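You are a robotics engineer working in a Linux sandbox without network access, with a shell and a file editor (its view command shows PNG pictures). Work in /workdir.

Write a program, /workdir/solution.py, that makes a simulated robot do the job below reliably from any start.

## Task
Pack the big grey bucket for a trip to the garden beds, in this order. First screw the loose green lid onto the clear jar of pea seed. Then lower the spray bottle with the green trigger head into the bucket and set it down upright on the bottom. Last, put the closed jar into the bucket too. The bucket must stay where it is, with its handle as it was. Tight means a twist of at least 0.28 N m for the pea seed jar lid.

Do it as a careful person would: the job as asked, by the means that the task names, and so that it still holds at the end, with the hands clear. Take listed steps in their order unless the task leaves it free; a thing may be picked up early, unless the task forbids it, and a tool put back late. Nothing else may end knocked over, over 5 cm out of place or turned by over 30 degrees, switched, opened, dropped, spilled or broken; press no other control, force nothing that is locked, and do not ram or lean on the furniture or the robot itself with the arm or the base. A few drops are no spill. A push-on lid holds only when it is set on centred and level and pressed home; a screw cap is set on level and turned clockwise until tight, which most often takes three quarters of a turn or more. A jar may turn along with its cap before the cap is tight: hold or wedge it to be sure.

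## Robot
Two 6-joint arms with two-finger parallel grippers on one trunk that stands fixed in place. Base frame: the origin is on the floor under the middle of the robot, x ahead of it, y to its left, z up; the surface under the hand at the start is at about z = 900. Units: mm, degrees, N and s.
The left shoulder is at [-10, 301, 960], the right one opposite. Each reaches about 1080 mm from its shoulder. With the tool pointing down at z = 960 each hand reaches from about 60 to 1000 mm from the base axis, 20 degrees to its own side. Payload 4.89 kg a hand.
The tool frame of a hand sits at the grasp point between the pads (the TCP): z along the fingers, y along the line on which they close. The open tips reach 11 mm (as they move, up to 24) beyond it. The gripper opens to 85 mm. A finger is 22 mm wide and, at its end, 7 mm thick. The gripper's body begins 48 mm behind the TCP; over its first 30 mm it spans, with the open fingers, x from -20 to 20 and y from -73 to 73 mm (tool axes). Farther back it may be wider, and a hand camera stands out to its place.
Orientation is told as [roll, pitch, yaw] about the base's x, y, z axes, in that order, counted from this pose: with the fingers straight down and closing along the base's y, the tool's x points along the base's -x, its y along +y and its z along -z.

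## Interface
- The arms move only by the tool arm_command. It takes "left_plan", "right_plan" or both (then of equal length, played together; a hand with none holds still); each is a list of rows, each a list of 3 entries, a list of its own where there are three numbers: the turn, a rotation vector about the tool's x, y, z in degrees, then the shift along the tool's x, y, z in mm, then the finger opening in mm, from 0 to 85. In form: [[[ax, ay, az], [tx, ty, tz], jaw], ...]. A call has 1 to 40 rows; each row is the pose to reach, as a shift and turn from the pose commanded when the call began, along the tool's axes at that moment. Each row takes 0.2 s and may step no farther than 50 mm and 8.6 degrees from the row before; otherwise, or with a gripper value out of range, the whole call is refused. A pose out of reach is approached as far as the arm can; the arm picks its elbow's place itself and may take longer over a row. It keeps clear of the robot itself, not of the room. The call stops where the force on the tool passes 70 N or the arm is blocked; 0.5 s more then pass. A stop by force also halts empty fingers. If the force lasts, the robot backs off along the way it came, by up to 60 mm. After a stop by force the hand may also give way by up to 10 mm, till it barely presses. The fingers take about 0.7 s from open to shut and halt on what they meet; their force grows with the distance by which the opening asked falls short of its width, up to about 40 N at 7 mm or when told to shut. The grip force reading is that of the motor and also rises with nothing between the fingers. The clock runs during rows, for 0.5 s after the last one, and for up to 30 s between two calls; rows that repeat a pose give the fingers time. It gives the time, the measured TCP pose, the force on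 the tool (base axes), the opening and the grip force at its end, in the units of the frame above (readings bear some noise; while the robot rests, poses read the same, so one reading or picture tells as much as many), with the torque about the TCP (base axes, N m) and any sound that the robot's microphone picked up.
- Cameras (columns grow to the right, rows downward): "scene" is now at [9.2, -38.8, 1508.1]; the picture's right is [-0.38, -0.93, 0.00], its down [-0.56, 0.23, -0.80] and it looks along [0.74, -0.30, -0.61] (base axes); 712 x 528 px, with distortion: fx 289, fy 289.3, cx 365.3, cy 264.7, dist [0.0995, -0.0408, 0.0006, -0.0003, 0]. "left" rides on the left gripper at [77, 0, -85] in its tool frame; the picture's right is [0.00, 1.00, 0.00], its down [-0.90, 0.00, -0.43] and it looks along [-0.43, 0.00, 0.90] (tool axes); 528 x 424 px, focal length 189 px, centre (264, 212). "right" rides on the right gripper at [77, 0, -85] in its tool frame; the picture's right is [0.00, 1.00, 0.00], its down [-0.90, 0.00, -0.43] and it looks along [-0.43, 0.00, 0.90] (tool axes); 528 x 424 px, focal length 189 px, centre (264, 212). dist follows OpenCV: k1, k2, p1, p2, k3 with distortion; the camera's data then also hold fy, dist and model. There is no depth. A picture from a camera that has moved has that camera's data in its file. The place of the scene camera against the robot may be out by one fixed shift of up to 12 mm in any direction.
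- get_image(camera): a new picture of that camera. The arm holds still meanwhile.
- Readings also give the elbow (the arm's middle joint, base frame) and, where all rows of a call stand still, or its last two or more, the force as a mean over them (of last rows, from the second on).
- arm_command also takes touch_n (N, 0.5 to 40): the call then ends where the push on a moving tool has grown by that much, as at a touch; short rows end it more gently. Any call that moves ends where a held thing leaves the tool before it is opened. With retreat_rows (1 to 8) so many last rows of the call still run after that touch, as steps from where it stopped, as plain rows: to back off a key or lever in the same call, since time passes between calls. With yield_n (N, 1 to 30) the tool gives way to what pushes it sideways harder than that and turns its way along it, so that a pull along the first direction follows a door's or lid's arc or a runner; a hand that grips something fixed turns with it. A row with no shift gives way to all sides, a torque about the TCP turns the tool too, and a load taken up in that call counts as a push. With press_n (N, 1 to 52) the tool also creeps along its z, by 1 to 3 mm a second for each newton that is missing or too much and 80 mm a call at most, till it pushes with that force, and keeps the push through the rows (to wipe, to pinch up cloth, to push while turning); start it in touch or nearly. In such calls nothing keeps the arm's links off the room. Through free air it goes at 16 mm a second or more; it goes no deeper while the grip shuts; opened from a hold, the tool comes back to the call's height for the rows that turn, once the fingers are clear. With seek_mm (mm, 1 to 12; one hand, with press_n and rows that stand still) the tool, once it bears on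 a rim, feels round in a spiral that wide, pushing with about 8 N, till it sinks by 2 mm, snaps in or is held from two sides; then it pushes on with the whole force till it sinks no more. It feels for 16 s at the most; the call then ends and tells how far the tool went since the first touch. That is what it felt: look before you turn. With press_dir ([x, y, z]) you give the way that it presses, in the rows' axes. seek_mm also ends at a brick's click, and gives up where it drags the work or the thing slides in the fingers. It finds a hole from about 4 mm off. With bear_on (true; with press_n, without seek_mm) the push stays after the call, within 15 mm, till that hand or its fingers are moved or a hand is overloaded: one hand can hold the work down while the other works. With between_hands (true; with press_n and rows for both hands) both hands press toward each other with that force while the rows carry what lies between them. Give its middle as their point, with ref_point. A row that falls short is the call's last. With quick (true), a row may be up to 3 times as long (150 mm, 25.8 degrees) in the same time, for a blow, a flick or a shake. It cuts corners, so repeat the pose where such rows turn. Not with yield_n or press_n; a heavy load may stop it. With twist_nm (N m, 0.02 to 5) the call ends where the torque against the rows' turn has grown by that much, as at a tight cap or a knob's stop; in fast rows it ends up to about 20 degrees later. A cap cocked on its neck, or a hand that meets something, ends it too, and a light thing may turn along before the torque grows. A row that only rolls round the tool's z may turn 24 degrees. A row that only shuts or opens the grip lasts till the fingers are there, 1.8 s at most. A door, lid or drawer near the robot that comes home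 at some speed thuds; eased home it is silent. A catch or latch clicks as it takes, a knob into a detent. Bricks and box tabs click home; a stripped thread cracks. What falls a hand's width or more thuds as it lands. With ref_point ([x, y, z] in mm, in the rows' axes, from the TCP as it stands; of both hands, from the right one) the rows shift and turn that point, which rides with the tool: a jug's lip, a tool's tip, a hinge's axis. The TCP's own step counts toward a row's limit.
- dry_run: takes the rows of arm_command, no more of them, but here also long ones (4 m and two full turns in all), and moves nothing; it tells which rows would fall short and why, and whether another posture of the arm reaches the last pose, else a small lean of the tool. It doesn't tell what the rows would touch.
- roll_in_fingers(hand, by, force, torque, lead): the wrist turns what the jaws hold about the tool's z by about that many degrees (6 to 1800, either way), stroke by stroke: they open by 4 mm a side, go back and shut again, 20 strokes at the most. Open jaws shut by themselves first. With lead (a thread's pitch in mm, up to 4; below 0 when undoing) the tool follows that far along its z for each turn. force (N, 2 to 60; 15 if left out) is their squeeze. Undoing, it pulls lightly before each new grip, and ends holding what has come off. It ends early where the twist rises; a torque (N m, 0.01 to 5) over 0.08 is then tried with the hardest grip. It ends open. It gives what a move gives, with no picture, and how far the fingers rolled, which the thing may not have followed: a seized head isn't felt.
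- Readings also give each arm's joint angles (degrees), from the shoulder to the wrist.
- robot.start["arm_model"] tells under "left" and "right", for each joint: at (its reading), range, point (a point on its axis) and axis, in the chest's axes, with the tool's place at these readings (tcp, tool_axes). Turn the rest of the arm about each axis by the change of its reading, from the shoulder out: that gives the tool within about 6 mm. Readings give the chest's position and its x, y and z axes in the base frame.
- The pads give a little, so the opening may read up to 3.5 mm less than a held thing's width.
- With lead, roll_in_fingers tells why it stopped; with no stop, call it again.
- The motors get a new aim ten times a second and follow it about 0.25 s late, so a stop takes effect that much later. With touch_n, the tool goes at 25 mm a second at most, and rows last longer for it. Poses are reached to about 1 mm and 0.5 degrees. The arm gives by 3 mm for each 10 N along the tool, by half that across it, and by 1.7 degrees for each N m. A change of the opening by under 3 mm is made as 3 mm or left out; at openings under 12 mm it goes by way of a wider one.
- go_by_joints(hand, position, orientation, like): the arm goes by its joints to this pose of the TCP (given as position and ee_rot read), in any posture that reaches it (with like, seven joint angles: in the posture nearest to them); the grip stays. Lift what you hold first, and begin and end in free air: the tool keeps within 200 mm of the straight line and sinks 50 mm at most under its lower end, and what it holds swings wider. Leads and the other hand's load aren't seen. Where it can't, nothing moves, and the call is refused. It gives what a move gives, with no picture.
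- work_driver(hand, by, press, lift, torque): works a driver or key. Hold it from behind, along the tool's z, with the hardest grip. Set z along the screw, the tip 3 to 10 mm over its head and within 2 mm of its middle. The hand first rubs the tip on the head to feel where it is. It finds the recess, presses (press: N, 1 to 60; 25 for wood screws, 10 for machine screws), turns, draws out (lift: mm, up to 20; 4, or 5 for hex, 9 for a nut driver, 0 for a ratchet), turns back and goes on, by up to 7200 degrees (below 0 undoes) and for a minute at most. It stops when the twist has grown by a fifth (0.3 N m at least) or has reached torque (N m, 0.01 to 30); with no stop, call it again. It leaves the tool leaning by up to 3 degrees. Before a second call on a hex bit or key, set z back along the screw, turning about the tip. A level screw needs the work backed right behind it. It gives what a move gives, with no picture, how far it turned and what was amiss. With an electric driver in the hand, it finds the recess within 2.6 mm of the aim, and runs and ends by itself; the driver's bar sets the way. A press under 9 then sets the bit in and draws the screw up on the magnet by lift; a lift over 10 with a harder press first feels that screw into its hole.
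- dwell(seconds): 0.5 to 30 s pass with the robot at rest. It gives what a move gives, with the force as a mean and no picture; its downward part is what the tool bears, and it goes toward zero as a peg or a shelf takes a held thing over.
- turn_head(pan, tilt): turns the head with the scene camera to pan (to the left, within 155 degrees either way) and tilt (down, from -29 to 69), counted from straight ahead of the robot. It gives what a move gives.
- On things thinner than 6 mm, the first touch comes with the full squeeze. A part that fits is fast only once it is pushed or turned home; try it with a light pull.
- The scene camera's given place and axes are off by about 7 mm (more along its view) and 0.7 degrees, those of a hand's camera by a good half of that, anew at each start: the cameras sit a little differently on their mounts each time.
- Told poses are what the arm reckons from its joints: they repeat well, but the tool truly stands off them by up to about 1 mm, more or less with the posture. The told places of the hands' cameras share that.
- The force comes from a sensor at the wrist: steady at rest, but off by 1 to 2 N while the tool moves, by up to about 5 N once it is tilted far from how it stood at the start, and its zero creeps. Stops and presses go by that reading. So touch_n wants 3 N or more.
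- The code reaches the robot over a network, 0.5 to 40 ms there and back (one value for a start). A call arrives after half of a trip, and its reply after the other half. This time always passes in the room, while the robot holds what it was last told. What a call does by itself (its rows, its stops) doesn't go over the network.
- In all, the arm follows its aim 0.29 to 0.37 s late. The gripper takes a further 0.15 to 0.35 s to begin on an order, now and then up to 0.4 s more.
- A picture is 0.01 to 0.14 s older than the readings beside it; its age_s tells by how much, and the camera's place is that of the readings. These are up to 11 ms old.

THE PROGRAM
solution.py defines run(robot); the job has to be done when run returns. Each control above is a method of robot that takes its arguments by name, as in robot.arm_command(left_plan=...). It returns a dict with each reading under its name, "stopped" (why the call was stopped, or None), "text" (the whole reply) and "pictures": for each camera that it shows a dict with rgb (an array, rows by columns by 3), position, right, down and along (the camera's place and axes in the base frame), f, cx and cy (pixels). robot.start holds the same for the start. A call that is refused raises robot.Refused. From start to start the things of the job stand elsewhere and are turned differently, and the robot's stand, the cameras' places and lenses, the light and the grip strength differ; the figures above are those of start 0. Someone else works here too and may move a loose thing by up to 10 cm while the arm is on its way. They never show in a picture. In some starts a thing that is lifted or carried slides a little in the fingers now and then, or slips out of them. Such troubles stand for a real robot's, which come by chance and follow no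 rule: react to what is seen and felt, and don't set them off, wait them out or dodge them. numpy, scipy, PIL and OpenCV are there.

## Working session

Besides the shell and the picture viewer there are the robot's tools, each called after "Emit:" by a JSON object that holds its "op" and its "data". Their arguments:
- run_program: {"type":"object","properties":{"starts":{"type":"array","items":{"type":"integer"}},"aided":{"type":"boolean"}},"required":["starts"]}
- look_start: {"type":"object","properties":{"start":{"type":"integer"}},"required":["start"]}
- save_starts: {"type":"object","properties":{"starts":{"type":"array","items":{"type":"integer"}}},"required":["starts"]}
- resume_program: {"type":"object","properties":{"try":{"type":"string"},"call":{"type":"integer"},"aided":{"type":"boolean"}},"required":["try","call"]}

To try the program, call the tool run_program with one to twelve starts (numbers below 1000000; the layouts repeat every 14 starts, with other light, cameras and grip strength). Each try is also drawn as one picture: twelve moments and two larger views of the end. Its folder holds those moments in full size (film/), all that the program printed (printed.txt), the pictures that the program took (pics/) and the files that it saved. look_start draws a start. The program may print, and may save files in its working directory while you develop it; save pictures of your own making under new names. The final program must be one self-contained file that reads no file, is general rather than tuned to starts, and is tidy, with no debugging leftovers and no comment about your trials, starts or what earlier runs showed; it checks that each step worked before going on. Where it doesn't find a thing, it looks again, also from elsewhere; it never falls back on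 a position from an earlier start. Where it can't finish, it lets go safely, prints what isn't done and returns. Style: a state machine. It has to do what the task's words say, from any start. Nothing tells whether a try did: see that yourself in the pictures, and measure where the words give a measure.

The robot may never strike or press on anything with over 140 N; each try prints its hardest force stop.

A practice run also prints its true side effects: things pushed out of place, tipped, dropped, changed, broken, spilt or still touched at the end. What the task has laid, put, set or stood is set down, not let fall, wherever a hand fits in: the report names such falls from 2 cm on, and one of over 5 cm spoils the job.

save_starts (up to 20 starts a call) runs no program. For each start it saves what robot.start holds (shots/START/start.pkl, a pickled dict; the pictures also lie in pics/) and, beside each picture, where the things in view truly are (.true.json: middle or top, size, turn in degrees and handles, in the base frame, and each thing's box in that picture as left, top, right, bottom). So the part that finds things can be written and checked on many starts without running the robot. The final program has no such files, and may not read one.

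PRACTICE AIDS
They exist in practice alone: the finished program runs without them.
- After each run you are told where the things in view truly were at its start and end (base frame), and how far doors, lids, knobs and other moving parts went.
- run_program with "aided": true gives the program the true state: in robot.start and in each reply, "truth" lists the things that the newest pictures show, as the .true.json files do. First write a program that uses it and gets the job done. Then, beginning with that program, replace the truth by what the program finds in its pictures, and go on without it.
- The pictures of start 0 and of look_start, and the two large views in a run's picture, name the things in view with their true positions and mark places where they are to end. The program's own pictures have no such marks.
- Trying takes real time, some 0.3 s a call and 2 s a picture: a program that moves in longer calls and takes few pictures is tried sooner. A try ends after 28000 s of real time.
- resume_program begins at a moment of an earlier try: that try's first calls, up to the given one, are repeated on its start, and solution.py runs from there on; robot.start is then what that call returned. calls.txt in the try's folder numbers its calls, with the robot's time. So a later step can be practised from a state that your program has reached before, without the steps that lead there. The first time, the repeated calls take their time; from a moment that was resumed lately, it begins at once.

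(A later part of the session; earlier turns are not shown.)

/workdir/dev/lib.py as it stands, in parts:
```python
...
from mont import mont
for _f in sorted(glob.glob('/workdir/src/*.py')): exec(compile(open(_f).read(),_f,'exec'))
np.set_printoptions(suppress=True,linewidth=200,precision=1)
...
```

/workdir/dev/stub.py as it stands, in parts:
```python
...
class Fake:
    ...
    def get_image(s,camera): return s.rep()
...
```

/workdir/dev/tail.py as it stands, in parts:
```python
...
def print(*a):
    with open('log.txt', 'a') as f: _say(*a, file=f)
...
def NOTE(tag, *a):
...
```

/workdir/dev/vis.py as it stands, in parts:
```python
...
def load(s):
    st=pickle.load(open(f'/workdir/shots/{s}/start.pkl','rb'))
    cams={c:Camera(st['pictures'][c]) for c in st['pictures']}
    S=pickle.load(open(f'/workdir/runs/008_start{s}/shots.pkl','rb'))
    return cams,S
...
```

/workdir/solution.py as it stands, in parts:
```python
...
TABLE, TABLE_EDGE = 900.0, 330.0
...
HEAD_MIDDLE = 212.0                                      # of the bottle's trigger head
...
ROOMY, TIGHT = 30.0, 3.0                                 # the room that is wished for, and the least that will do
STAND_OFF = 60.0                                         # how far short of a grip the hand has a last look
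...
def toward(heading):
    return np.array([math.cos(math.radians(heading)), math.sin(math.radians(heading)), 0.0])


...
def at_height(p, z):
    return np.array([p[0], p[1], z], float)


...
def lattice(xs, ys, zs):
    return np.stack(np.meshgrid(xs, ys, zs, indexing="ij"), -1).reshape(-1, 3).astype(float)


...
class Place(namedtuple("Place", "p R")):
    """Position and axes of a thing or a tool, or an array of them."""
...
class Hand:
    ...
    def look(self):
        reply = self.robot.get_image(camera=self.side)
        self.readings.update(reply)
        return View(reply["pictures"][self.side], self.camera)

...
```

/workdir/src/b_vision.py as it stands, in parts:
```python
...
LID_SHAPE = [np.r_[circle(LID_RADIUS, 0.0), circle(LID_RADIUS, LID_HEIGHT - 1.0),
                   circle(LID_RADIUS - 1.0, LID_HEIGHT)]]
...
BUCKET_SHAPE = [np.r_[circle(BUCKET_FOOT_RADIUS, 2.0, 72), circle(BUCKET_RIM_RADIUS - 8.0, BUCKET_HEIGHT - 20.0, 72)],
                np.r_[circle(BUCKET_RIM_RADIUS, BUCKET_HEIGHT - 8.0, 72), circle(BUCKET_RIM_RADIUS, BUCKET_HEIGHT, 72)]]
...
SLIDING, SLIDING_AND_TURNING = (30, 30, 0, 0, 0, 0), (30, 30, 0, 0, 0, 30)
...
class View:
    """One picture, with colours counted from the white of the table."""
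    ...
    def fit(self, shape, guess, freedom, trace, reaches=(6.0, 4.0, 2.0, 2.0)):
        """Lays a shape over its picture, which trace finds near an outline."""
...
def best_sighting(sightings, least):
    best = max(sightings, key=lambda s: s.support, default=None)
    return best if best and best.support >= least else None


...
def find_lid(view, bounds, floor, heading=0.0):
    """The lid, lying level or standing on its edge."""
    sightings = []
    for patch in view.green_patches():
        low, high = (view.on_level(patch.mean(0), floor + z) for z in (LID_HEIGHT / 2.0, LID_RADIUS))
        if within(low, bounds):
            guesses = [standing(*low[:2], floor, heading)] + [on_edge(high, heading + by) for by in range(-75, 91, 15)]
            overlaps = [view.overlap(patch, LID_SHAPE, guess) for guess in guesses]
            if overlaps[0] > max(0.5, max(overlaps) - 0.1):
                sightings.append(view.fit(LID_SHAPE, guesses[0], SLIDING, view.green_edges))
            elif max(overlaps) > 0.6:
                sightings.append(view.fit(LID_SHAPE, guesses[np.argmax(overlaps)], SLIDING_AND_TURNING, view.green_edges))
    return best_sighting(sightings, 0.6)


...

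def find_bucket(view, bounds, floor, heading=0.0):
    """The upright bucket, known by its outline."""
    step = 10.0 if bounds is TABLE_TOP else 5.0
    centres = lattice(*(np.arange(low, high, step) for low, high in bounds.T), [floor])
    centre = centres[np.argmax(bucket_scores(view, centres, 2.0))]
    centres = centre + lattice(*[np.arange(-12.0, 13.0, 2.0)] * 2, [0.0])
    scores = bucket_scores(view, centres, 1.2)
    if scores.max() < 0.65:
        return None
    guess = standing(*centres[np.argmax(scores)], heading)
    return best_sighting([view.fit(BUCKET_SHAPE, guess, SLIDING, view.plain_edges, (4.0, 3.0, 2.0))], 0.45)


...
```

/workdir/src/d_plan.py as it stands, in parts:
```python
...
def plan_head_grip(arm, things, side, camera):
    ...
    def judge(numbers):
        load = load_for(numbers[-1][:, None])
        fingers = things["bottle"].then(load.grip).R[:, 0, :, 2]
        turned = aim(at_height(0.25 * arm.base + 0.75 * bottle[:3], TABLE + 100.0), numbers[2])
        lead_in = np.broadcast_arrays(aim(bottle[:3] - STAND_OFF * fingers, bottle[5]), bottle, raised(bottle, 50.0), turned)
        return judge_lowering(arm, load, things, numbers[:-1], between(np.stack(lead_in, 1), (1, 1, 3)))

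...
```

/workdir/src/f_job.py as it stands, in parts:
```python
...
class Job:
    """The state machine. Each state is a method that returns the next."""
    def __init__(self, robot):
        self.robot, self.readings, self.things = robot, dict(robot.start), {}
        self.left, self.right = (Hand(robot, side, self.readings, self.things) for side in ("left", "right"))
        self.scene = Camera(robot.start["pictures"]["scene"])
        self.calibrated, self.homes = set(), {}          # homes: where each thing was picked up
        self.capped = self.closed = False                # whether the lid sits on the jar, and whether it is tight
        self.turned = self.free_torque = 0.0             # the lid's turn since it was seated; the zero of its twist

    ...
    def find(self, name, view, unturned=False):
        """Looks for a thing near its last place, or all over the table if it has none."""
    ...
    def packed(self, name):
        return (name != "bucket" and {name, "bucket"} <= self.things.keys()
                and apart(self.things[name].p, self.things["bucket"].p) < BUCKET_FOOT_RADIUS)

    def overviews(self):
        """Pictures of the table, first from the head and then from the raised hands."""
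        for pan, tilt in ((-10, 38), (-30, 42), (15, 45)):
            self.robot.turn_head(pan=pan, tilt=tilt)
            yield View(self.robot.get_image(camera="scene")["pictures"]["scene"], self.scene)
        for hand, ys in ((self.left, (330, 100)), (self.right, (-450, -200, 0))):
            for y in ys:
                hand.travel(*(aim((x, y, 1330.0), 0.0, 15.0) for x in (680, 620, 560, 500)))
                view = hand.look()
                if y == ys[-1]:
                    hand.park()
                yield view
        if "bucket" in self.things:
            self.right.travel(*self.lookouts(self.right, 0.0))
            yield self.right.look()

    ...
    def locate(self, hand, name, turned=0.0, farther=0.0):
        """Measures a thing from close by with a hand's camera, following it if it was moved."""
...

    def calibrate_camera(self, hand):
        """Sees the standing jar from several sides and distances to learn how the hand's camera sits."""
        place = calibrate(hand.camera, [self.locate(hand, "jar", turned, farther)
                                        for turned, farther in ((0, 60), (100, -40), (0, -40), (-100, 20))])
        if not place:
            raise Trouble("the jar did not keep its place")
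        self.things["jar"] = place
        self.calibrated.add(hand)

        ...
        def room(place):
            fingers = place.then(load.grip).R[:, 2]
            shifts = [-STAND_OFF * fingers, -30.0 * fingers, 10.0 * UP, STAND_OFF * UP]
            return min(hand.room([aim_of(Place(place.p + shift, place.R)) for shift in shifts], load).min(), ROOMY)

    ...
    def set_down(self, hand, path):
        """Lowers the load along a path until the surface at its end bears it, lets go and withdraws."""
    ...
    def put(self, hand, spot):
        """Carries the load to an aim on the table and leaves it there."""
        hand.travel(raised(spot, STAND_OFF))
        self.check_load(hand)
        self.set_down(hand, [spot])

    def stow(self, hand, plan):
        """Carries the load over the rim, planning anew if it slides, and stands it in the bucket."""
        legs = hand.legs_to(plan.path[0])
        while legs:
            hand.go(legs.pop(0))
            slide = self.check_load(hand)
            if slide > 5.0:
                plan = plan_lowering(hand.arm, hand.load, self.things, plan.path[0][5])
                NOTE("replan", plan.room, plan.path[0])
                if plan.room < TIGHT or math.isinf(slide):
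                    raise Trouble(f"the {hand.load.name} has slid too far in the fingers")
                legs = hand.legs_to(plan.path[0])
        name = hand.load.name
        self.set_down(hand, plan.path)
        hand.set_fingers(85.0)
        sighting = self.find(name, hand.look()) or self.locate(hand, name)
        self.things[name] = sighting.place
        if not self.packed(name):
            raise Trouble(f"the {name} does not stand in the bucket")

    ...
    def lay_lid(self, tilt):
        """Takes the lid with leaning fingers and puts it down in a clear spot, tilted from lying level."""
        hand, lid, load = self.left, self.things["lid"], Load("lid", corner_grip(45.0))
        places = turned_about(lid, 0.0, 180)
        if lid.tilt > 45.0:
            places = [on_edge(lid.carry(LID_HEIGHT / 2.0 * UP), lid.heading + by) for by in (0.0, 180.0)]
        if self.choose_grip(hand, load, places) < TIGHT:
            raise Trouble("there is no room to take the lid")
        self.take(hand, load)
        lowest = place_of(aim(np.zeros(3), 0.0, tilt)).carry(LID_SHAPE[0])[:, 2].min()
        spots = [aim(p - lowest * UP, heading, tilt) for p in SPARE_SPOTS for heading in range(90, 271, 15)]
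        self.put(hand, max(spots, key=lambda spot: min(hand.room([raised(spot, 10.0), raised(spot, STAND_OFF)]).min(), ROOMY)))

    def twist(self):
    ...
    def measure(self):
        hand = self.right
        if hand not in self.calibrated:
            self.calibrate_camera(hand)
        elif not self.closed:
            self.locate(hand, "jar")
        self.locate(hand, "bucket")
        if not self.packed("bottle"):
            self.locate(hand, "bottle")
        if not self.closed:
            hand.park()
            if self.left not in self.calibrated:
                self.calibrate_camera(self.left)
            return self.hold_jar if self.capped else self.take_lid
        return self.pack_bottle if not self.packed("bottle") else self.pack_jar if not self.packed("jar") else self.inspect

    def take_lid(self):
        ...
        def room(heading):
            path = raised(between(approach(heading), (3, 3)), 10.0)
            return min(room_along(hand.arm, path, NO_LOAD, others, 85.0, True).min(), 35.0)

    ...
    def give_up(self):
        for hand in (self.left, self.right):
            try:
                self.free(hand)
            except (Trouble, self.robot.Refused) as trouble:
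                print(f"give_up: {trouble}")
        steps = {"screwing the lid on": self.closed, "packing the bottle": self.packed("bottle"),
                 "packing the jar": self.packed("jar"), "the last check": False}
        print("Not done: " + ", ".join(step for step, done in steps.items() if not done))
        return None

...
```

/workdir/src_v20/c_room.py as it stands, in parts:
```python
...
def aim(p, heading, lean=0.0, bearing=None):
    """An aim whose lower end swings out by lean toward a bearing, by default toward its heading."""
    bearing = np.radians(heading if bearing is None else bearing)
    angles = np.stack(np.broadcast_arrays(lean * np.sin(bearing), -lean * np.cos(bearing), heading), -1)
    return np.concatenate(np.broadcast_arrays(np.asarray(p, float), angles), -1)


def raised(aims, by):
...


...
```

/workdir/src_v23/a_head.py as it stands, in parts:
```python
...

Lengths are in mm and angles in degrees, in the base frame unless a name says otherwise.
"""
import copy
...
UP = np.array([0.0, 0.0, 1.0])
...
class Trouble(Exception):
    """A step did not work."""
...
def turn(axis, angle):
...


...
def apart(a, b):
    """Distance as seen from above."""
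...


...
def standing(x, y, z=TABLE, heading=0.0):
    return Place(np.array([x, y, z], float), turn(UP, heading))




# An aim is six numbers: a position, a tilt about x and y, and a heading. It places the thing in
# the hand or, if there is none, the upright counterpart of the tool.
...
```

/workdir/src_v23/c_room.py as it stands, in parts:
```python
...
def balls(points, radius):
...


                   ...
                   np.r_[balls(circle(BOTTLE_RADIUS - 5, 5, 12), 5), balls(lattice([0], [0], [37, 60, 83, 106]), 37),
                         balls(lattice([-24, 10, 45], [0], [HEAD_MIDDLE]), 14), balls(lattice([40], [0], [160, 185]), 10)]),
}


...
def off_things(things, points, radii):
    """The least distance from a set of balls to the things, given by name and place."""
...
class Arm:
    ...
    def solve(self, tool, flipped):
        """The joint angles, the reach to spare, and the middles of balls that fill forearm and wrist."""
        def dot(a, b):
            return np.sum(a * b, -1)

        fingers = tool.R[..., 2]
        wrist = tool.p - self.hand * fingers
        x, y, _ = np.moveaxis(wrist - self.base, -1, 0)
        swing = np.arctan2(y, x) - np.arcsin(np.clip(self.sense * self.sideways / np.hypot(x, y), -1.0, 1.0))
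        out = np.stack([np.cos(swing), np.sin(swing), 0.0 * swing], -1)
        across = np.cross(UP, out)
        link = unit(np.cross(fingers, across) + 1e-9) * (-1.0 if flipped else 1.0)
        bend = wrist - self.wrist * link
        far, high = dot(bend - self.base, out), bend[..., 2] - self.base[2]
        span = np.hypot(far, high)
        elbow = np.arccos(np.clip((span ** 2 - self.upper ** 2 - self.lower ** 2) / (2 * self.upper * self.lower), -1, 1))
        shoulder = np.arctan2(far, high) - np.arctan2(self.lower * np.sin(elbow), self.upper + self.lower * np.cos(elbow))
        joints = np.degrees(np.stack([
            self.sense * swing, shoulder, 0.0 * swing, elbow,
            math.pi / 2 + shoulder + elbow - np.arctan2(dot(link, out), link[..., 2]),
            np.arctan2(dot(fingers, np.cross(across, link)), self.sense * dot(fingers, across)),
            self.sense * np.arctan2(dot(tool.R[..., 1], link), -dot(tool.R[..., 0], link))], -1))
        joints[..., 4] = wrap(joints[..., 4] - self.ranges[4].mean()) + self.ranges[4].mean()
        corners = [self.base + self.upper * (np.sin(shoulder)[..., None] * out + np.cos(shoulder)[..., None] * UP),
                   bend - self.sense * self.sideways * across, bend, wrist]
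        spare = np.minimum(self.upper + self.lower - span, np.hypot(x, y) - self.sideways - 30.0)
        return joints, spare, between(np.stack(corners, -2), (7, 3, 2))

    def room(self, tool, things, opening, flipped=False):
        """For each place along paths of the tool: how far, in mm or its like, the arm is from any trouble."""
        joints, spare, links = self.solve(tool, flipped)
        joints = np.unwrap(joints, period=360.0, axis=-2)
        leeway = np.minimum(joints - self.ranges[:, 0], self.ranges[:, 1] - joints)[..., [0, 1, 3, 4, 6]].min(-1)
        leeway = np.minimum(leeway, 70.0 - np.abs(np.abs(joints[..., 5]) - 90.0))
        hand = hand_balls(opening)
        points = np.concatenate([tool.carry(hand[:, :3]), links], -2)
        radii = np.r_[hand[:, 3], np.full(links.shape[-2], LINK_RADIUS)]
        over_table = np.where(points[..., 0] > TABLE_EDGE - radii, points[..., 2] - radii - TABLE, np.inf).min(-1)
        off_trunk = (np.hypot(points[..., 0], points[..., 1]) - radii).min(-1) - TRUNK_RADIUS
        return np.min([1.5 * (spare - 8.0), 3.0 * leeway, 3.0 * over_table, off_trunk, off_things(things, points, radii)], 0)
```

```bash
cd /workdir && rm -rf src_v26 && cp -r src src_v26 && python3 - <<'EOF'
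import re
def sub(path, old, new, n=1):
    s = open(path).read()
    assert s.count(old) >= 1, (path, old)
    assert n != 1 or s.count(old) == 1, (path, old, s.count(old))
    open(path, 'w').write(s.replace(old, new))

sub('src/a_head.py', '''Lengths are in mm and angles in degrees, in the base frame unless a name says otherwise.
"""''', '''The states run in this order:

    survey -> measure -> take_lid -> hold_jar -> seat_lid -> screw_lid -> leave_jar
           -> measure -> pack_bottle -> pack_jar -> inspect

The right hand holds the jar while the left one turns the lid. A lid that is upside down, on its edge
or hemmed in is first laid ready (turn_lid_over, shift_lid), and one that already sits on the jar is
gripped there (reach_lid). A step whose check fails leads to recover, which frees the hands and has
the table surveyed anew, and after too many setbacks to give_up.

Lengths are in mm and angles in degrees, in the base frame unless a name says otherwise.
"""''')
sub('src/a_head.py', '''turn(UP, heading))




# An aim''', '''turn(UP, heading))


# An aim''')

sub('src/f_job.py', '''    def calibrate_camera(self, hand):''', '''    def check_bucket(self, hand):
        """Makes sure that the bucket has not been moved from under a hand."""
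        view, known = hand.look(), self.things["bucket"]
        if fit_bucket(view, known).support < 0.45:
            for sighting in (self.find("bucket", view), self.find("bucket", self.head_view())):
                if sighting and apart(sighting.place.p, known.p) > 25.0:
                    self.things["bucket"] = sighting.place
                    raise Trouble("the bucket is not where it was")

    def calibrate_camera(self, hand):''')
sub('src/f_job.py', '''    def overviews(self):''', '''    def head_view(self):
        return View(self.robot.get_image(camera="scene")["pictures"]["scene"], self.scene)

    def overviews(self):''')
sub('src/f_job.py', '''            yield View(self.robot.get_image(camera="scene")["pictures"]["scene"], self.scene)
''', '''            yield self.head_view()
''')
sub('src/f_job.py', '''        name = hand.load.name
        self.set_down(hand, plan.path)''', '''        name = hand.load.name
        self.check_bucket(hand)
        self.set_down(hand, plan.path)''')
sub('src/b_vision.py', '''    guess = standing(*centres[np.argmax(scores)], heading)
    return best_sighting([view.fit(BUCKET_SHAPE, guess, SLIDING, view.plain_edges, (4.0, 3.0, 2.0))], 0.45)
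''', '''    return best_sighting([fit_bucket(view, standing(*centres[np.argmax(scores)], heading))], 0.45)
''')
sub('src/b_vision.py', '''def find_bucket(view, bounds''', '''def fit_bucket(view, guess):
    return view.fit(BUCKET_SHAPE, guess, SLIDING, view.plain_edges, (4.0, 3.0, 2.0))


def find_bucket(view, bounds''')
sub('src/f_job.py', '''        elif not self.closed:
            self.locate(hand, "jar")''', '''        elif not self.packed("jar"):
            self.locate(hand, "jar")''')
sub('src/f_job.py', '''            except (Trouble, self.robot.Refused) as trouble:
                print(f"give_up: {trouble}")''', '''            except Exception as trouble:
                print(f"give_up: {trouble}")''')
sub('src/f_job.py', '''            except (Trouble, self.robot.Refused) as trouble:
                print(f"{state.__name__}: {trouble}")''', '''            except Exception as trouble:                 # a refused call or a failed fit is a setback like any other
                print(f"{state.__name__}: {trouble}")''')
EOF
cat > dev/build.sh <<'EOF'
#!/bin/bash
cd /workdir
python3 - "$@" <<'PY'
import sys, glob, re, ast
parts = [open(p).read().strip('\n') for p in sorted(glob.glob('src/*.py'))]
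text = '\n\n\n'.join(parts) + '\n'
if sys.argv[1:2] == ['dev']:
    text += ''.join(open(p).read() for p in ['dev/tail.py'] + sys.argv[2:])
else:
    text = re.sub(r'(?m)^\s*NOTE\(.*\n', '', text) if False else ''.join(l for l in text.splitlines(True) if not l.lstrip().startswith('NOTE('))
ast.parse(text)
open('solution.py', 'w').write(text)
print(len(text.splitlines()), 'lines; longest', max(map(len, text.splitlines())))
PY
EOF
dev/build.sh; awk 'length > 120 {print FILENAME": "FNR": "length}' solution.py; cat dev/fault_mix.py | head -60; cat dev/both.sh; cat dev/troubles.sh
```

```text
1429 lines; longest 127
solution.py: 411: 122
solution.py: 582: 124
solution.py: 643: 122
solution.py: 644: 122
solution.py: 667: 125
solution.py: 766: 125
solution.py: 1180: 127
solution.py: 1245: 123

# fault chosen from the layout, so one batch covers several
_done = set()
def _mode():
    return int(abs(_S.start["left_position"][0]) * 10 + abs(_S.start["pictures"]["scene"]["position"][0]) * 100) % 4
_command = Hand.command
def _faulty_command(self, turns, shifts, **options):
    r = _command(self, turns, shifts, **options)
    j = _S.job
    if _mode() == 0 and _S.state == 'screw_lid' and j.turned > 80 and 'a' not in _done:
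        _done.add('a'); raise Trouble('INJECTED mid screw')
    if _mode() == 1 and _S.state == 'seat_lid' and self.side == 'left' and self.aim[2] < LID_SEATED + 19.5 and 'b' not in _done:
        _done.add('b'); print('INJECTED drop over neck'); keep = self.opening; self.set_fingers(70); self.opening = keep
    return r
Hand.command = _faulty_command
_take_lid = Job.take_lid
def take_lid(self):
    if _mode() == 2 and 'c' not in _done:
        _done.add('c'); print('INJECTED on edge'); self.locate(self.left, 'lid'); self.lay_lid(-90.0); return self.recover
    if _mode() == 3 and 'd' not in _done:
        _done.add('d'); print('INJECTED cramped'); self.locate(self.left, 'lid'); return self.shift_lid
    return _take_lid(self)
Job.take_lid = take_lid
def pack_bottle(self): return None
Job.pack_bottle = pack_bottle
#!/bin/bash
cd /workdir; (OMP_NUM_THREADS=1 python3 dev/stub.py 0 $1 $2 > /tmp/o0 2>&1 & OMP_NUM_THREADS=1 python3 dev/stub.py 1 $1 $2 > /tmp/o1 2>&1; wait); cat /tmp/o0 /tmp/o1
#!/bin/bash
cd /workdir; for r in runs/$1_start*; do echo "--- $r"; grep -v '^ \|^==' $r/log.txt | cut -c1-170 | uniq -c | head -${2:-8}; done
```

```bash
cd /workdir && python3 - <<'EOF'
def sub(path, old, new):
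    s = open(path).read()
    assert s.count(old) == 1, (path, old, s.count(old))
    open(path, 'w').write(s.replace(old, new))
sub('src/b_vision.py', '''                sightings.append(view.fit(LID_SHAPE, guesses[np.argmax(overlaps)], SLIDING_AND_TURNING, view.green_edges))
''', '''                guess = guesses[np.argmax(overlaps)]
                sightings.append(view.fit(LID_SHAPE, guess, SLIDING_AND_TURNING, view.green_edges))
''')
sub('src/c_room.py', '''                         balls(lattice([-24, 10, 45], [0], [HEAD_MIDDLE]), 14), balls(lattice([40], [0], [160, 185]), 10)]),
''', '''                         balls(lattice([-24, 10, 45], [0], [HEAD_MIDDLE]), 14),
                         balls(lattice([40], [0], [160, 185]), 10)]),
''')
sub('src/c_room.py', '''        elbow = np.arccos(np.clip((span ** 2 - self.upper ** 2 - self.lower ** 2) / (2 * self.upper * self.lower), -1, 1))
        shoulder = np.arctan2(far, high) - np.arctan2(self.lower * np.sin(elbow), self.upper + self.lower * np.cos(elbow))
''', '''        upper, lower = self.upper, self.lower
        elbow = np.arccos(np.clip((span ** 2 - upper ** 2 - lower ** 2) / (2.0 * upper * lower), -1.0, 1.0))
        shoulder = np.arctan2(far, high) - np.arctan2(lower * np.sin(elbow), upper + lower * np.cos(elbow))
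''')
sub('src/c_room.py', '''        corners = [self.base + self.upper * (np.sin''', '''        corners = [self.base + upper * (np.sin''')
sub('src/c_room.py', '''np.minimum(self.upper + self.lower - span,''', '''np.minimum(upper + lower - span,''')
sub('src/c_room.py', '''        return np.min([1.5 * (spare - 8.0), 3.0 * leeway, 3.0 * over_table, off_trunk, off_things(things, points, radii)], 0)
''', '''        off_all = off_things(things, points, radii)
        return np.min([1.5 * (spare - 8.0), 3.0 * leeway, 3.0 * over_table, off_trunk, off_all], 0)
''')
sub('src/d_plan.py', '''        turned = aim(at_height(0.25 * arm.base + 0.75 * bottle[:3], TABLE + 100.0), numbers[2])
        lead_in = np.broadcast_arrays(aim(bottle[:3] - STAND_OFF * fingers, bottle[5]), bottle, raised(bottle, 50.0), turned)
''', '''        before = aim(bottle[:3] - STAND_OFF * fingers, bottle[5])
        turned = aim(at_height(0.25 * arm.base + 0.75 * bottle[:3], TABLE + 100.0), numbers[2])
        lead_in = np.broadcast_arrays(before, bottle, raised(bottle, 50.0), turned)
''')
sub('src/f_job.py', '''        self.put(hand, max(spots, key=lambda spot: min(hand.room([raised(spot, 10.0), raised(spot, STAND_OFF)]).min(), ROOMY)))
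''', '''        rooms = [min(hand.room([raised(spot, 10.0), raised(spot, STAND_OFF)]).min(), ROOMY) for spot in spots]
        self.put(hand, spots[np.argmax(rooms)])
''')
sub('src/f_job.py', '''        return self.pack_bottle if not self.packed("bottle") else self.pack_jar if not self.packed("jar") else self.inspect
''', '''        if not self.packed("bottle"):
            return self.pack_bottle
        return self.inspect if self.packed("jar") else self.pack_jar
''')
EOF
sed -i "s/text = re.sub(r'(?m)^\\\\s\*NOTE\\\\(.\*\\\\n', '', text) if False else /text = /" dev/build.sh; grep -n "NOTE" dev/build.sh
dev/build.sh; awk 'length > 120 {print FILENAME": "FNR": "length}' solution.py
cat > dev/fault_bucket.py <<'EOF'

_done = set()
_measure = Job.measure
def measure(self):
    nxt = _measure(self)
    if self.closed and 'a' not in _done:
        _done.add('a'); b = self.things['bucket']
        ang = (abs(_S.start["left_position"][0]) * 1000) % 360
        self.things['bucket'] = Place(b.p + 55 * toward(ang), b.R); print('INJECTED bucket shift', ang)
    return nxt
Job.measure = measure
EOF
dev/build.sh dev dev/fault_bucket.py; (time dev/both.sh 0 1) 2>&1 | tail -20
```

```text
10:    text = ''.join(l for l in text.splitlines(True) if not l.lstrip().startswith('NOTE('))
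1437 lines; longest 120
1529 lines; longest 226
0 0  calls 132 cpu 14 [[11.0], ['right', 9.6]] 
2 0  calls 135 cpu 14 [[13.7], ['right', 14.0]] 
4 0  calls 137 cpu 14 [[12.9], ['right', 14.9]] 
6 0  calls 134 cpu 14 [[13.5], ['right', 14.7]] 
8 0  calls 134 cpu 15 [[13.6], ['right', 14.0]] 
10 0  calls 136 cpu 14 [[13.7], ['right', 14.2]] 
12 0  calls 141 cpu 14 [[13.9], ['right', 14.8]] 
1 0  calls 134 cpu 16 [[11.4], ['left', 14.6]] 
3 0  calls 150 cpu 14 [[14.0], ['right', 14.7]] 
5 0  calls 144 cpu 14 [[13.9], ['right', 14.2]] 
7 0  calls 142 cpu 16 [[12.1], ['right', 14.5]] 
9 0  calls 144 cpu 15 [[13.6], ['right', 14.2]] 
11 0  calls 142 cpu 16 [[13.8], ['right', 14.9]] 
13 0  calls 134 cpu 14 [[13.8], ['right', 14.1]] 

real	1m45.931s
user	3m12.182s
sys	0m9.437s
```

Emit:
{"op": "run_program", "data": {"starts": [126,127,128,129], "aided": true}}

```text
start 126: the program ran to its end; ended at 683 s after 321 calls; force stops 0; side effects: none; picture: runs/027_start126/film.png
truly, at the start (base frame, mm): pea seed jar middle [421.0, -9.0, 951.0], turned -154.0 degrees; plant mister middle [838.0, -470.0, 1012.0], turned -44.0 degrees; bucket middle [801.0, -117.0, 1032.0], turned -8.0 degrees
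truly, at the end (base frame, mm): pea seed jar middle [815.0, -67.0, 955.0], turned -108.0 degrees; plant mister middle [750.0, -135.0, 1016.0], turned -30.0 degrees; bucket middle [801.0, -117.0, 1032.0], turned -8.0 degrees
truly, parts that move: bucket handle turns from 93 (shut) to -93 (open) degrees: 93 at the start, 93 to 93 on the way, 93 at the end; plant mister trigger turns from 0 (shut) to 20 (open) degrees: -0 at the start, -0 to -0 on the way, -0 at the end

start 127: the program ran to its end; ended at 416 s after 174 calls; force stops 0; side effects: none; picture: runs/027_start127/film.png
truly, at the start (base frame, mm): pea seed jar middle [413.0, -43.0, 951.0], turned -114.0 degrees; plant mister middle [567.0, -329.0, 1012.0], turned 77.0 degrees; bucket middle [834.0, 75.0, 1032.0], turned -1.0 degrees; plant mister trigger middle [560.0, -360.0, 1078.0], turned to -0.0 degrees (shut 0.0, open 20.0)
truly, at the end (base frame, mm): pea seed jar middle [797.0, 43.0, 955.0], turned 133.0 degrees; plant mister middle [871.0, 114.0, 1016.0], turned -155.0 degrees; bucket middle [834.0, 75.0, 1032.0], turned -1.0 degrees
truly, parts that move: plant mister trigger turns from 0 (shut) to 20 (open) degrees: -0 at the start, -0 to -0 on the way, -0 at the end; bucket handle turns from 93 (shut) to -93 (open) degrees: 93 at the start, 93 to 93 on the way, 93 at the end

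start 128: the program ran to its end; ended at 429 s after 176 calls; force stops 0; side effects: none; picture: runs/027_start128/film.png
truly, at the start (base frame, mm): pea seed jar middle [637.0, 13.0, 951.0], turned -99.0 degrees; plant mister middle [617.0, -273.0, 1012.0], turned 100.0 degrees; bucket middle [850.0, -191.0, 1032.0], turned -90.0 degrees; plant mister trigger middle [622.0, -304.0, 1078.0], turned to -0.0 degrees (shut 0.0, open 20.0); bucket handle middle [717.0, -191.0, 1138.0], turned to 93.0 degrees (shut 93.0, open -93.0)
truly, at the end (base frame, mm): pea seed jar middle [803.0, -199.0, 955.0], turned 35.0 degrees; plant mister middle [894.0, -163.0, 1016.0], turned 164.0 degrees; bucket middle [850.0, -191.0, 1032.0], turned -90.0 degrees
truly, parts that move: plant mister trigger turns from 0 (shut) to 20 (open) degrees: -0 at the start, -0 to -0 on the way, -0 at the end; bucket handle turns from 93 (shut) to -93 (open) degrees: 93 at the start, 93 to 93 on the way, 93 at the end

start 129: the program ran to its end; ended at 665 s after 298 calls; force stops 0; side effects: none; picture: runs/027_start129/film.png
truly, at the start (base frame, mm): pea seed jar middle [530.0, -154.0, 951.0], turned -130.0 degrees; plant mister middle [683.0, -319.0, 1012.0], turned -76.0 degrees; bucket middle [768.0, -79.0, 1032.0], turned 14.0 degrees; plant mister trigger middle [676.0, -289.0, 1078.0], turned to -0.0 degrees (shut 0.0, open 20.0)
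truly, at the end (base frame, mm): pea seed jar middle [724.0, -97.0, 955.0], turned 56.0 degrees; plant mister middle [826.0, -83.0, 1016.0], turned -144.0 degrees; bucket middle [768.0, -79.0, 1032.0], turned 14.0 degrees
truly, parts that move: plant mister trigger turns from 0 (shut) to 20 (open) degrees: -0 at the start, -0 to -0 on the way, -0 at the end; bucket handle turns from 93 (shut) to -93 (open) degrees: 93 at the start, 93 to 93 on the way, 93 at the end
```

```bash
cd /workdir && dev/troubles.sh 027 12; for s in 126 129; do echo; grep -n "bucket\|^==\|^[a-zA-Z]" runs/027_start$s/log.txt | cut -c1-150 | tail -60; done
```

```text
--- runs/027_start126
      1 seat_lid: the left arm was stopped: stopped in row 7 (left hand): the held thing left the tool; the commanded pose is now the measured one
      1 seat_lid: the left arm was stopped: stopped in row 9 (left hand): the held thing left the tool; the commanded pose is now the measured one
      1 INJECTED bucket shift 160.0
      1 pack_bottle: the right arm was stopped: stopped in row 12 (right hand): the force on the tool changed by as much as was asked; the commanded pose now lies on the row's li
      1 pack_jar: the bucket is not where it was
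      1 pack_jar: the jar slid in the fingers as it was lifted
      1 Done: the lid is tight, and the bottle and the jar stand in the bucket.
--- runs/027_start127
      1 INJECTED bucket shift 240.0
      1 pack_bottle: the bucket is not where it was
      1 Done: the lid is tight, and the bottle and the jar stand in the bucket.
--- runs/027_start128
      1 INJECTED bucket shift 80.0
      1 pack_bottle: the bucket is not where it was
      1 Done: the lid is tight, and the bottle and the jar stand in the bucket.
--- runs/027_start129
      1 take_lid: the left arm was stopped: stopped in row 5 (left hand): the held thing left the tool; the commanded pose is now the measured one
      1 seat_lid: the left arm was stopped: stopped in row 15 (left hand): the held thing left the tool; the commanded pose is now the measured one
      1 seat_lid: the left arm was stopped: stopped in row 11 (left hand): the held thing left the tool; the commanded pose is now the measured one
      1 INJECTED bucket shift 340.0
      1 pack_bottle: the bucket is not where it was
      1 Done: the lid is tight, and the bottle and the jar stand in the bucket.

1:== survey #0 t=0.0
2:   [0] bucket [ 761.8 -111.5    0. ] sup 0.81 err [-39.2   5.5   0. ]
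6:== measure #4 t=6.5
11:   [5] bucket [ 797.  -118.6    0. ] sup 0.80 err [-4.  -1.6  0. ]
17:== take_lid #29 t=65.6
22:== hold_jar #39 t=84.7
25:== seat_lid #45 t=99.7
28:seat_lid: the left arm was stopped: stopped in row 7 (left hand): the held thing left the tool; the commanded pose is now the measured one
29:== recover #47 t=102.2
30:== survey #57 t=127.4
34:== measure #59 t=128.4
36:   [18] bucket [ 798.5 -118.9    0. ] sup 0.77 err [-2.5 -1.9  0. ]
38:== take_lid #67 t=145.4
43:== hold_jar #76 t=160.4
46:== seat_lid #82 t=174.7
49:seat_lid: the left arm was stopped: stopped in row 9 (left hand): the held thing left the tool; the commanded pose is now the measured one
50:== recover #85 t=179.6
51:== survey #95 t=204.8
55:== measure #97 t=205.8
57:   [27] bucket [ 799.5 -119.3    0. ] sup 0.75 err [-1.5 -2.3  0. ]
59:== take_lid #105 t=223.1
64:== hold_jar #114 t=237.6
67:== seat_lid #120 t=252.4
76:== screw_lid #132 t=276.5
84:== leave_jar #138 t=292.8
85:== measure #148 t=321.5
87:   [37] bucket [ 799.4 -119.8    0. ] sup 0.74 err [-1.6 -2.8  0. ]
89:INJECTED bucket shift 160.0
90:== pack_bottle #155 t=334.4
99:   [45] bucket NOT FOUND true [ 801. -117.  900.   -8.    0.]
100:   [46] bucket [ 760.8 -111.7    0. ] sup 0.73 err [-40.2   5.3   0. ]
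102:pack_bottle: the right arm was stopped: stopped in row 12 (right hand): the force on the tool changed by as much as was asked; the commanded pose 
103:== recover #173 t=371.9
108:== survey #189 t=408.0
111:== measure #191 t=409.0
113:   [51] bucket [ 796.1 -118.4    0. ] sup 0.82 err [-4.9 -1.4  0. ]
115:== pack_bottle #198 t=422.3
128:== pack_jar #224 t=488.1
137:   [68] bucket NOT FOUND true [ 801. -117.  900.   -8.    0.]
138:   [69] bucket [ 759.9 -111.7    0. ] sup 0.80 err [-41.1   5.3   0. ]
139:pack_jar: the bucket is not where it was
140:== recover #241 t=518.3
145:== survey #254 t=548.2
147:== measure #256 t=549.2
149:   [74] bucket [ 796.5 -118.7    0. ] sup 0.79 err [-4.5 -1.7  0. ]
150:== pack_jar #261 t=558.7
156:pack_jar: the jar slid in the fingers as it was lifted
157:== recover #271 t=575.8
162:== survey #282 t=596.8
164:== measure #284 t=597.8
166:   [82] bucket [ 802.5 -116.2    0. ] sup 0.66 err [1.5 0.8 0. ]
167:== pack_jar #289 t=607.3
180:== inspect #316 t=668.0
182:Done: the lid is tight, and the bottle and the jar stand in the bucket.

1:== survey #0 t=0.0
2:   [0] bucket [759.8 -78.1   0. ] sup 0.85 err [-8.2  0.9  0. ]
6:== measure #4 t=6.5
11:   [5] bucket [769.3 -78.6   0. ] sup 0.65 err [1.3 0.4 0. ]
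17:== take_lid #32 t=77.1
22:take_lid: the left arm was stopped: stopped in row 5 (left hand): the held thing left the tool; the commanded pose is now the measured one
23:== recover #42 t=98.3
24:== survey #47 t=109.1
28:== measure #49 t=110.1
30:   [15] bucket [769.6 -78.8   0. ] sup 0.73 err [1.6 0.2 0. ]
32:== take_lid #58 t=126.4
37:== hold_jar #67 t=141.8
40:== seat_lid #73 t=156.2
43:seat_lid: the left arm was stopped: stopped in row 15 (left hand): the held thing left the tool; the commanded pose is now the measured one
44:== recover #76 t=162.5
45:== survey #86 t=188.9
49:== measure #88 t=189.9
51:   [24] bucket [769.7 -78.7   0. ] sup 0.72 err [1.7 0.3 0. ]
53:== take_lid #97 t=206.4
58:== hold_jar #106 t=222.5
61:== seat_lid #112 t=237.5
64:seat_lid: the left arm was stopped: stopped in row 11 (left hand): the held thing left the tool; the commanded pose is now the measured one
65:== recover #114 t=241.1
66:== survey #124 t=266.1
70:== measure #126 t=267.2
72:   [33] bucket [769.8 -78.5   0. ] sup 0.68 err [1.8 0.5 0. ]
74:== take_lid #135 t=283.8
79:== hold_jar #144 t=299.8
82:== seat_lid #150 t=315.5
89:== screw_lid #162 t=339.1
97:== leave_jar #172 t=372.6
98:== measure #182 t=400.9
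100:   [43] bucket [769.5 -78.5   0. ] sup 0.70 err [1.5 0.5 0. ]
102:INJECTED bucket shift 340.0
103:== pack_bottle #190 t=413.2
112:   [51] bucket NOT FOUND true [768. -79. 900.  14.   0.]
113:   [52] bucket [757.6 -77.6   0. ] sup 0.80 err [-10.4   1.4   0. ]
114:pack_bottle: the bucket is not where it was
115:== recover #207 t=446.2
120:== survey #219 t=478.9
123:== measure #221 t=479.9
125:   [57] bucket [763.9 -81.7   0. ] sup 0.86 err [-4.1 -2.7  0. ]
127:== pack_bottle #229 t=492.9
145:== pack_jar #261 t=565.1
158:== inspect #291 t=639.0
160:Done: the lid is tight, and the bottle and the jar stand in the bucket.
```

```bash
cd /workdir && python3 - <<'EOF'
def sub(path, old, new):
    s = open(path).read()
    assert s.count(old) == 1, (path, old, s.count(old))
    open(path, 'w').write(s.replace(old, new))
s = open('src/f_job.py').read()
i, j = s.index('    def check_bucket(self, hand):'), s.index('    def calibrate_camera(self, hand):')
s = s[:i] + '''    def check_bucket(self):
        """Makes sure that the head does not see the bucket elsewhere than when it was measured."""
        before, now = self.bucket_from_head, self.find("bucket", self.head_view())
        if before and now and apart(now.place.p, before.place.p) > 15.0:
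            raise Trouble("the bucket is not where it was")

''' + s[j:]
open('src/f_job.py', 'w').write(s)
sub('src/f_job.py', 'self.check_bucket(hand)', 'self.check_bucket()')
sub('src/f_job.py', '''        self.calibrated, self.homes = set(), {}          # homes: where each thing was picked up
''', '''        self.calibrated, self.homes = set(), {}          # homes: where each thing was picked up
        self.bucket_from_head = None
''')
sub('src/f_job.py', '''        hand = self.right
        if hand not in self.calibrated:
            self.calibrate_camera(hand)
''', '''        hand = self.right
        self.bucket_from_head = self.find("bucket", self.head_view())
        if hand not in self.calibrated:
            self.calibrate_camera(hand)
''')
sub('src/b_vision.py', '''def fit_bucket(view, guess):
    return view.fit(BUCKET_SHAPE, guess, SLIDING, view.plain_edges, (4.0, 3.0, 2.0))


''', '')
sub('src/b_vision.py', '''    return best_sighting([fit_bucket(view, standing(*centres[np.argmax(scores)], heading))], 0.45)
''', '''    guess = standing(*centres[np.argmax(scores)], heading)
    return best_sighting([view.fit(BUCKET_SHAPE, guess, SLIDING, view.plain_edges, (4.0, 3.0, 2.0))], 0.45)
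''')
EOF
dev/build.sh dev; grep -n "in hand\|INJ\|^==\|^[a-z]\|grip\|lid \[" runs/027_start129/log.txt | cut -c1-230 | head -40
```

```text
1514 lines; longest 226
1:== survey #0 t=0.0
5:   [0] lid [604.1 181.7   0. ] sup 0.96 
6:== measure #4 t=6.5
17:== take_lid #32 t=77.1
18:   [11] lid [600.8 180.2   0. ] sup 0.89 err [0.8 0.2 0. ]
19:   [12] lid [600.7 180.2   0. ] sup 0.88 err [0.7 0.2 0. ]
20:   grip 57.60 [ 0.7 -0.1  0.4] [0.  0.1 0. ]
22:take_lid: the left arm was stopped: stopped in row 5 (left hand): the held thing left the tool; the commanded pose is now the measured one
23:== recover #42 t=98.3
24:== survey #47 t=109.1
27:   [13] lid [604.6 182.6   0. ] sup 0.96 err [4.6 1.6 0. ]
28:== measure #49 t=110.1
32:== take_lid #58 t=126.4
33:   [17] lid [601.2 181.4   0. ] sup 0.93 err [1.2 0.4 0. ]
34:   [18] lid [600.8 181.2   0. ] sup 0.86 err [0.8 0.2 0. ]
35:   grip 57.10 [1.1 0.9 0. ] [-0.1  0.1  0. ]
36:   [19] in hand lid gap 57.1 F 24.0 [ 0.8 -0.4 -1. ] believed [600.8 181.6 925.4   0.1  -0.2  -0.1] seen [601.1 181.  925.2   0.1   0.8  -0.1] sup 0.86 true [600. 181. 925. -98.   0.]
37:== hold_jar #67 t=141.8
40:== seat_lid #73 t=156.2
41:   [21] in hand lid gap 57.1 F 23.9 [ 0.2  0.1 -0.4] believed [601.1 181.  925.1   0.1   0.8  -0.1] seen [601.1 181.  925.    0.1   0.7  -0.1] sup 0.86 true [600. 181. 925. -98.   0.]
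43:seat_lid: the left arm was stopped: stopped in row 15 (left hand): the held thing left the tool; the commanded pose is now the measured one
44:== recover #76 t=162.5
45:== survey #86 t=188.9
48:   [22] lid [522.7  48.    0. ] sup 1.00 err [3.7 2.  0. ]
49:== measure #88 t=189.9
53:== take_lid #97 t=206.4
54:   [26] lid [520.2  47.    0. ] sup 0.93 err [1.2 1.  0. ]
55:   [27] lid [520.3  47.    0. ] sup 0.86 err [1.3 1.  0. ]
56:   grip 57.60 [1.  0.4 0. ] [-0.1  0.1  0. ]
57:   [28] in hand lid gap 57.6 F 23.7 [ 0.1  0.2 -1.1] believed [520.2  46.8 925.   -0.1  -0.    0.1] seen [520.   46.  924.8  -0.1   1.3   0.1] sup 0.90 true [519.  46. 925. -44.   0.]
58:== hold_jar #106 t=222.5
61:== seat_lid #112 t=237.5
62:   [30] in hand lid gap 57.6 F 24.3 [ 1.   0.  -0.7] believed [520.   46.  924.6  -0.1   1.3   0.1] seen [520.   46.  924.7  -0.1   1.2   0.1] sup 0.91 true [519.  46. 924. -44.   0.]
64:seat_lid: the left arm was stopped: stopped in row 11 (left hand): the held thing left the tool; the commanded pose is now the measured one
65:== recover #114 t=241.1
66:== survey #124 t=266.1
69:   [31] lid [523.1  47.2   0. ] sup 1.00 err [3.1 1.2 0. ]
70:== measure #126 t=267.2
74:== take_lid #135 t=283.8
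75:   [35] lid [520.7  46.1   0. ] sup 0.96 err [0.7 0.1 0. ]
```

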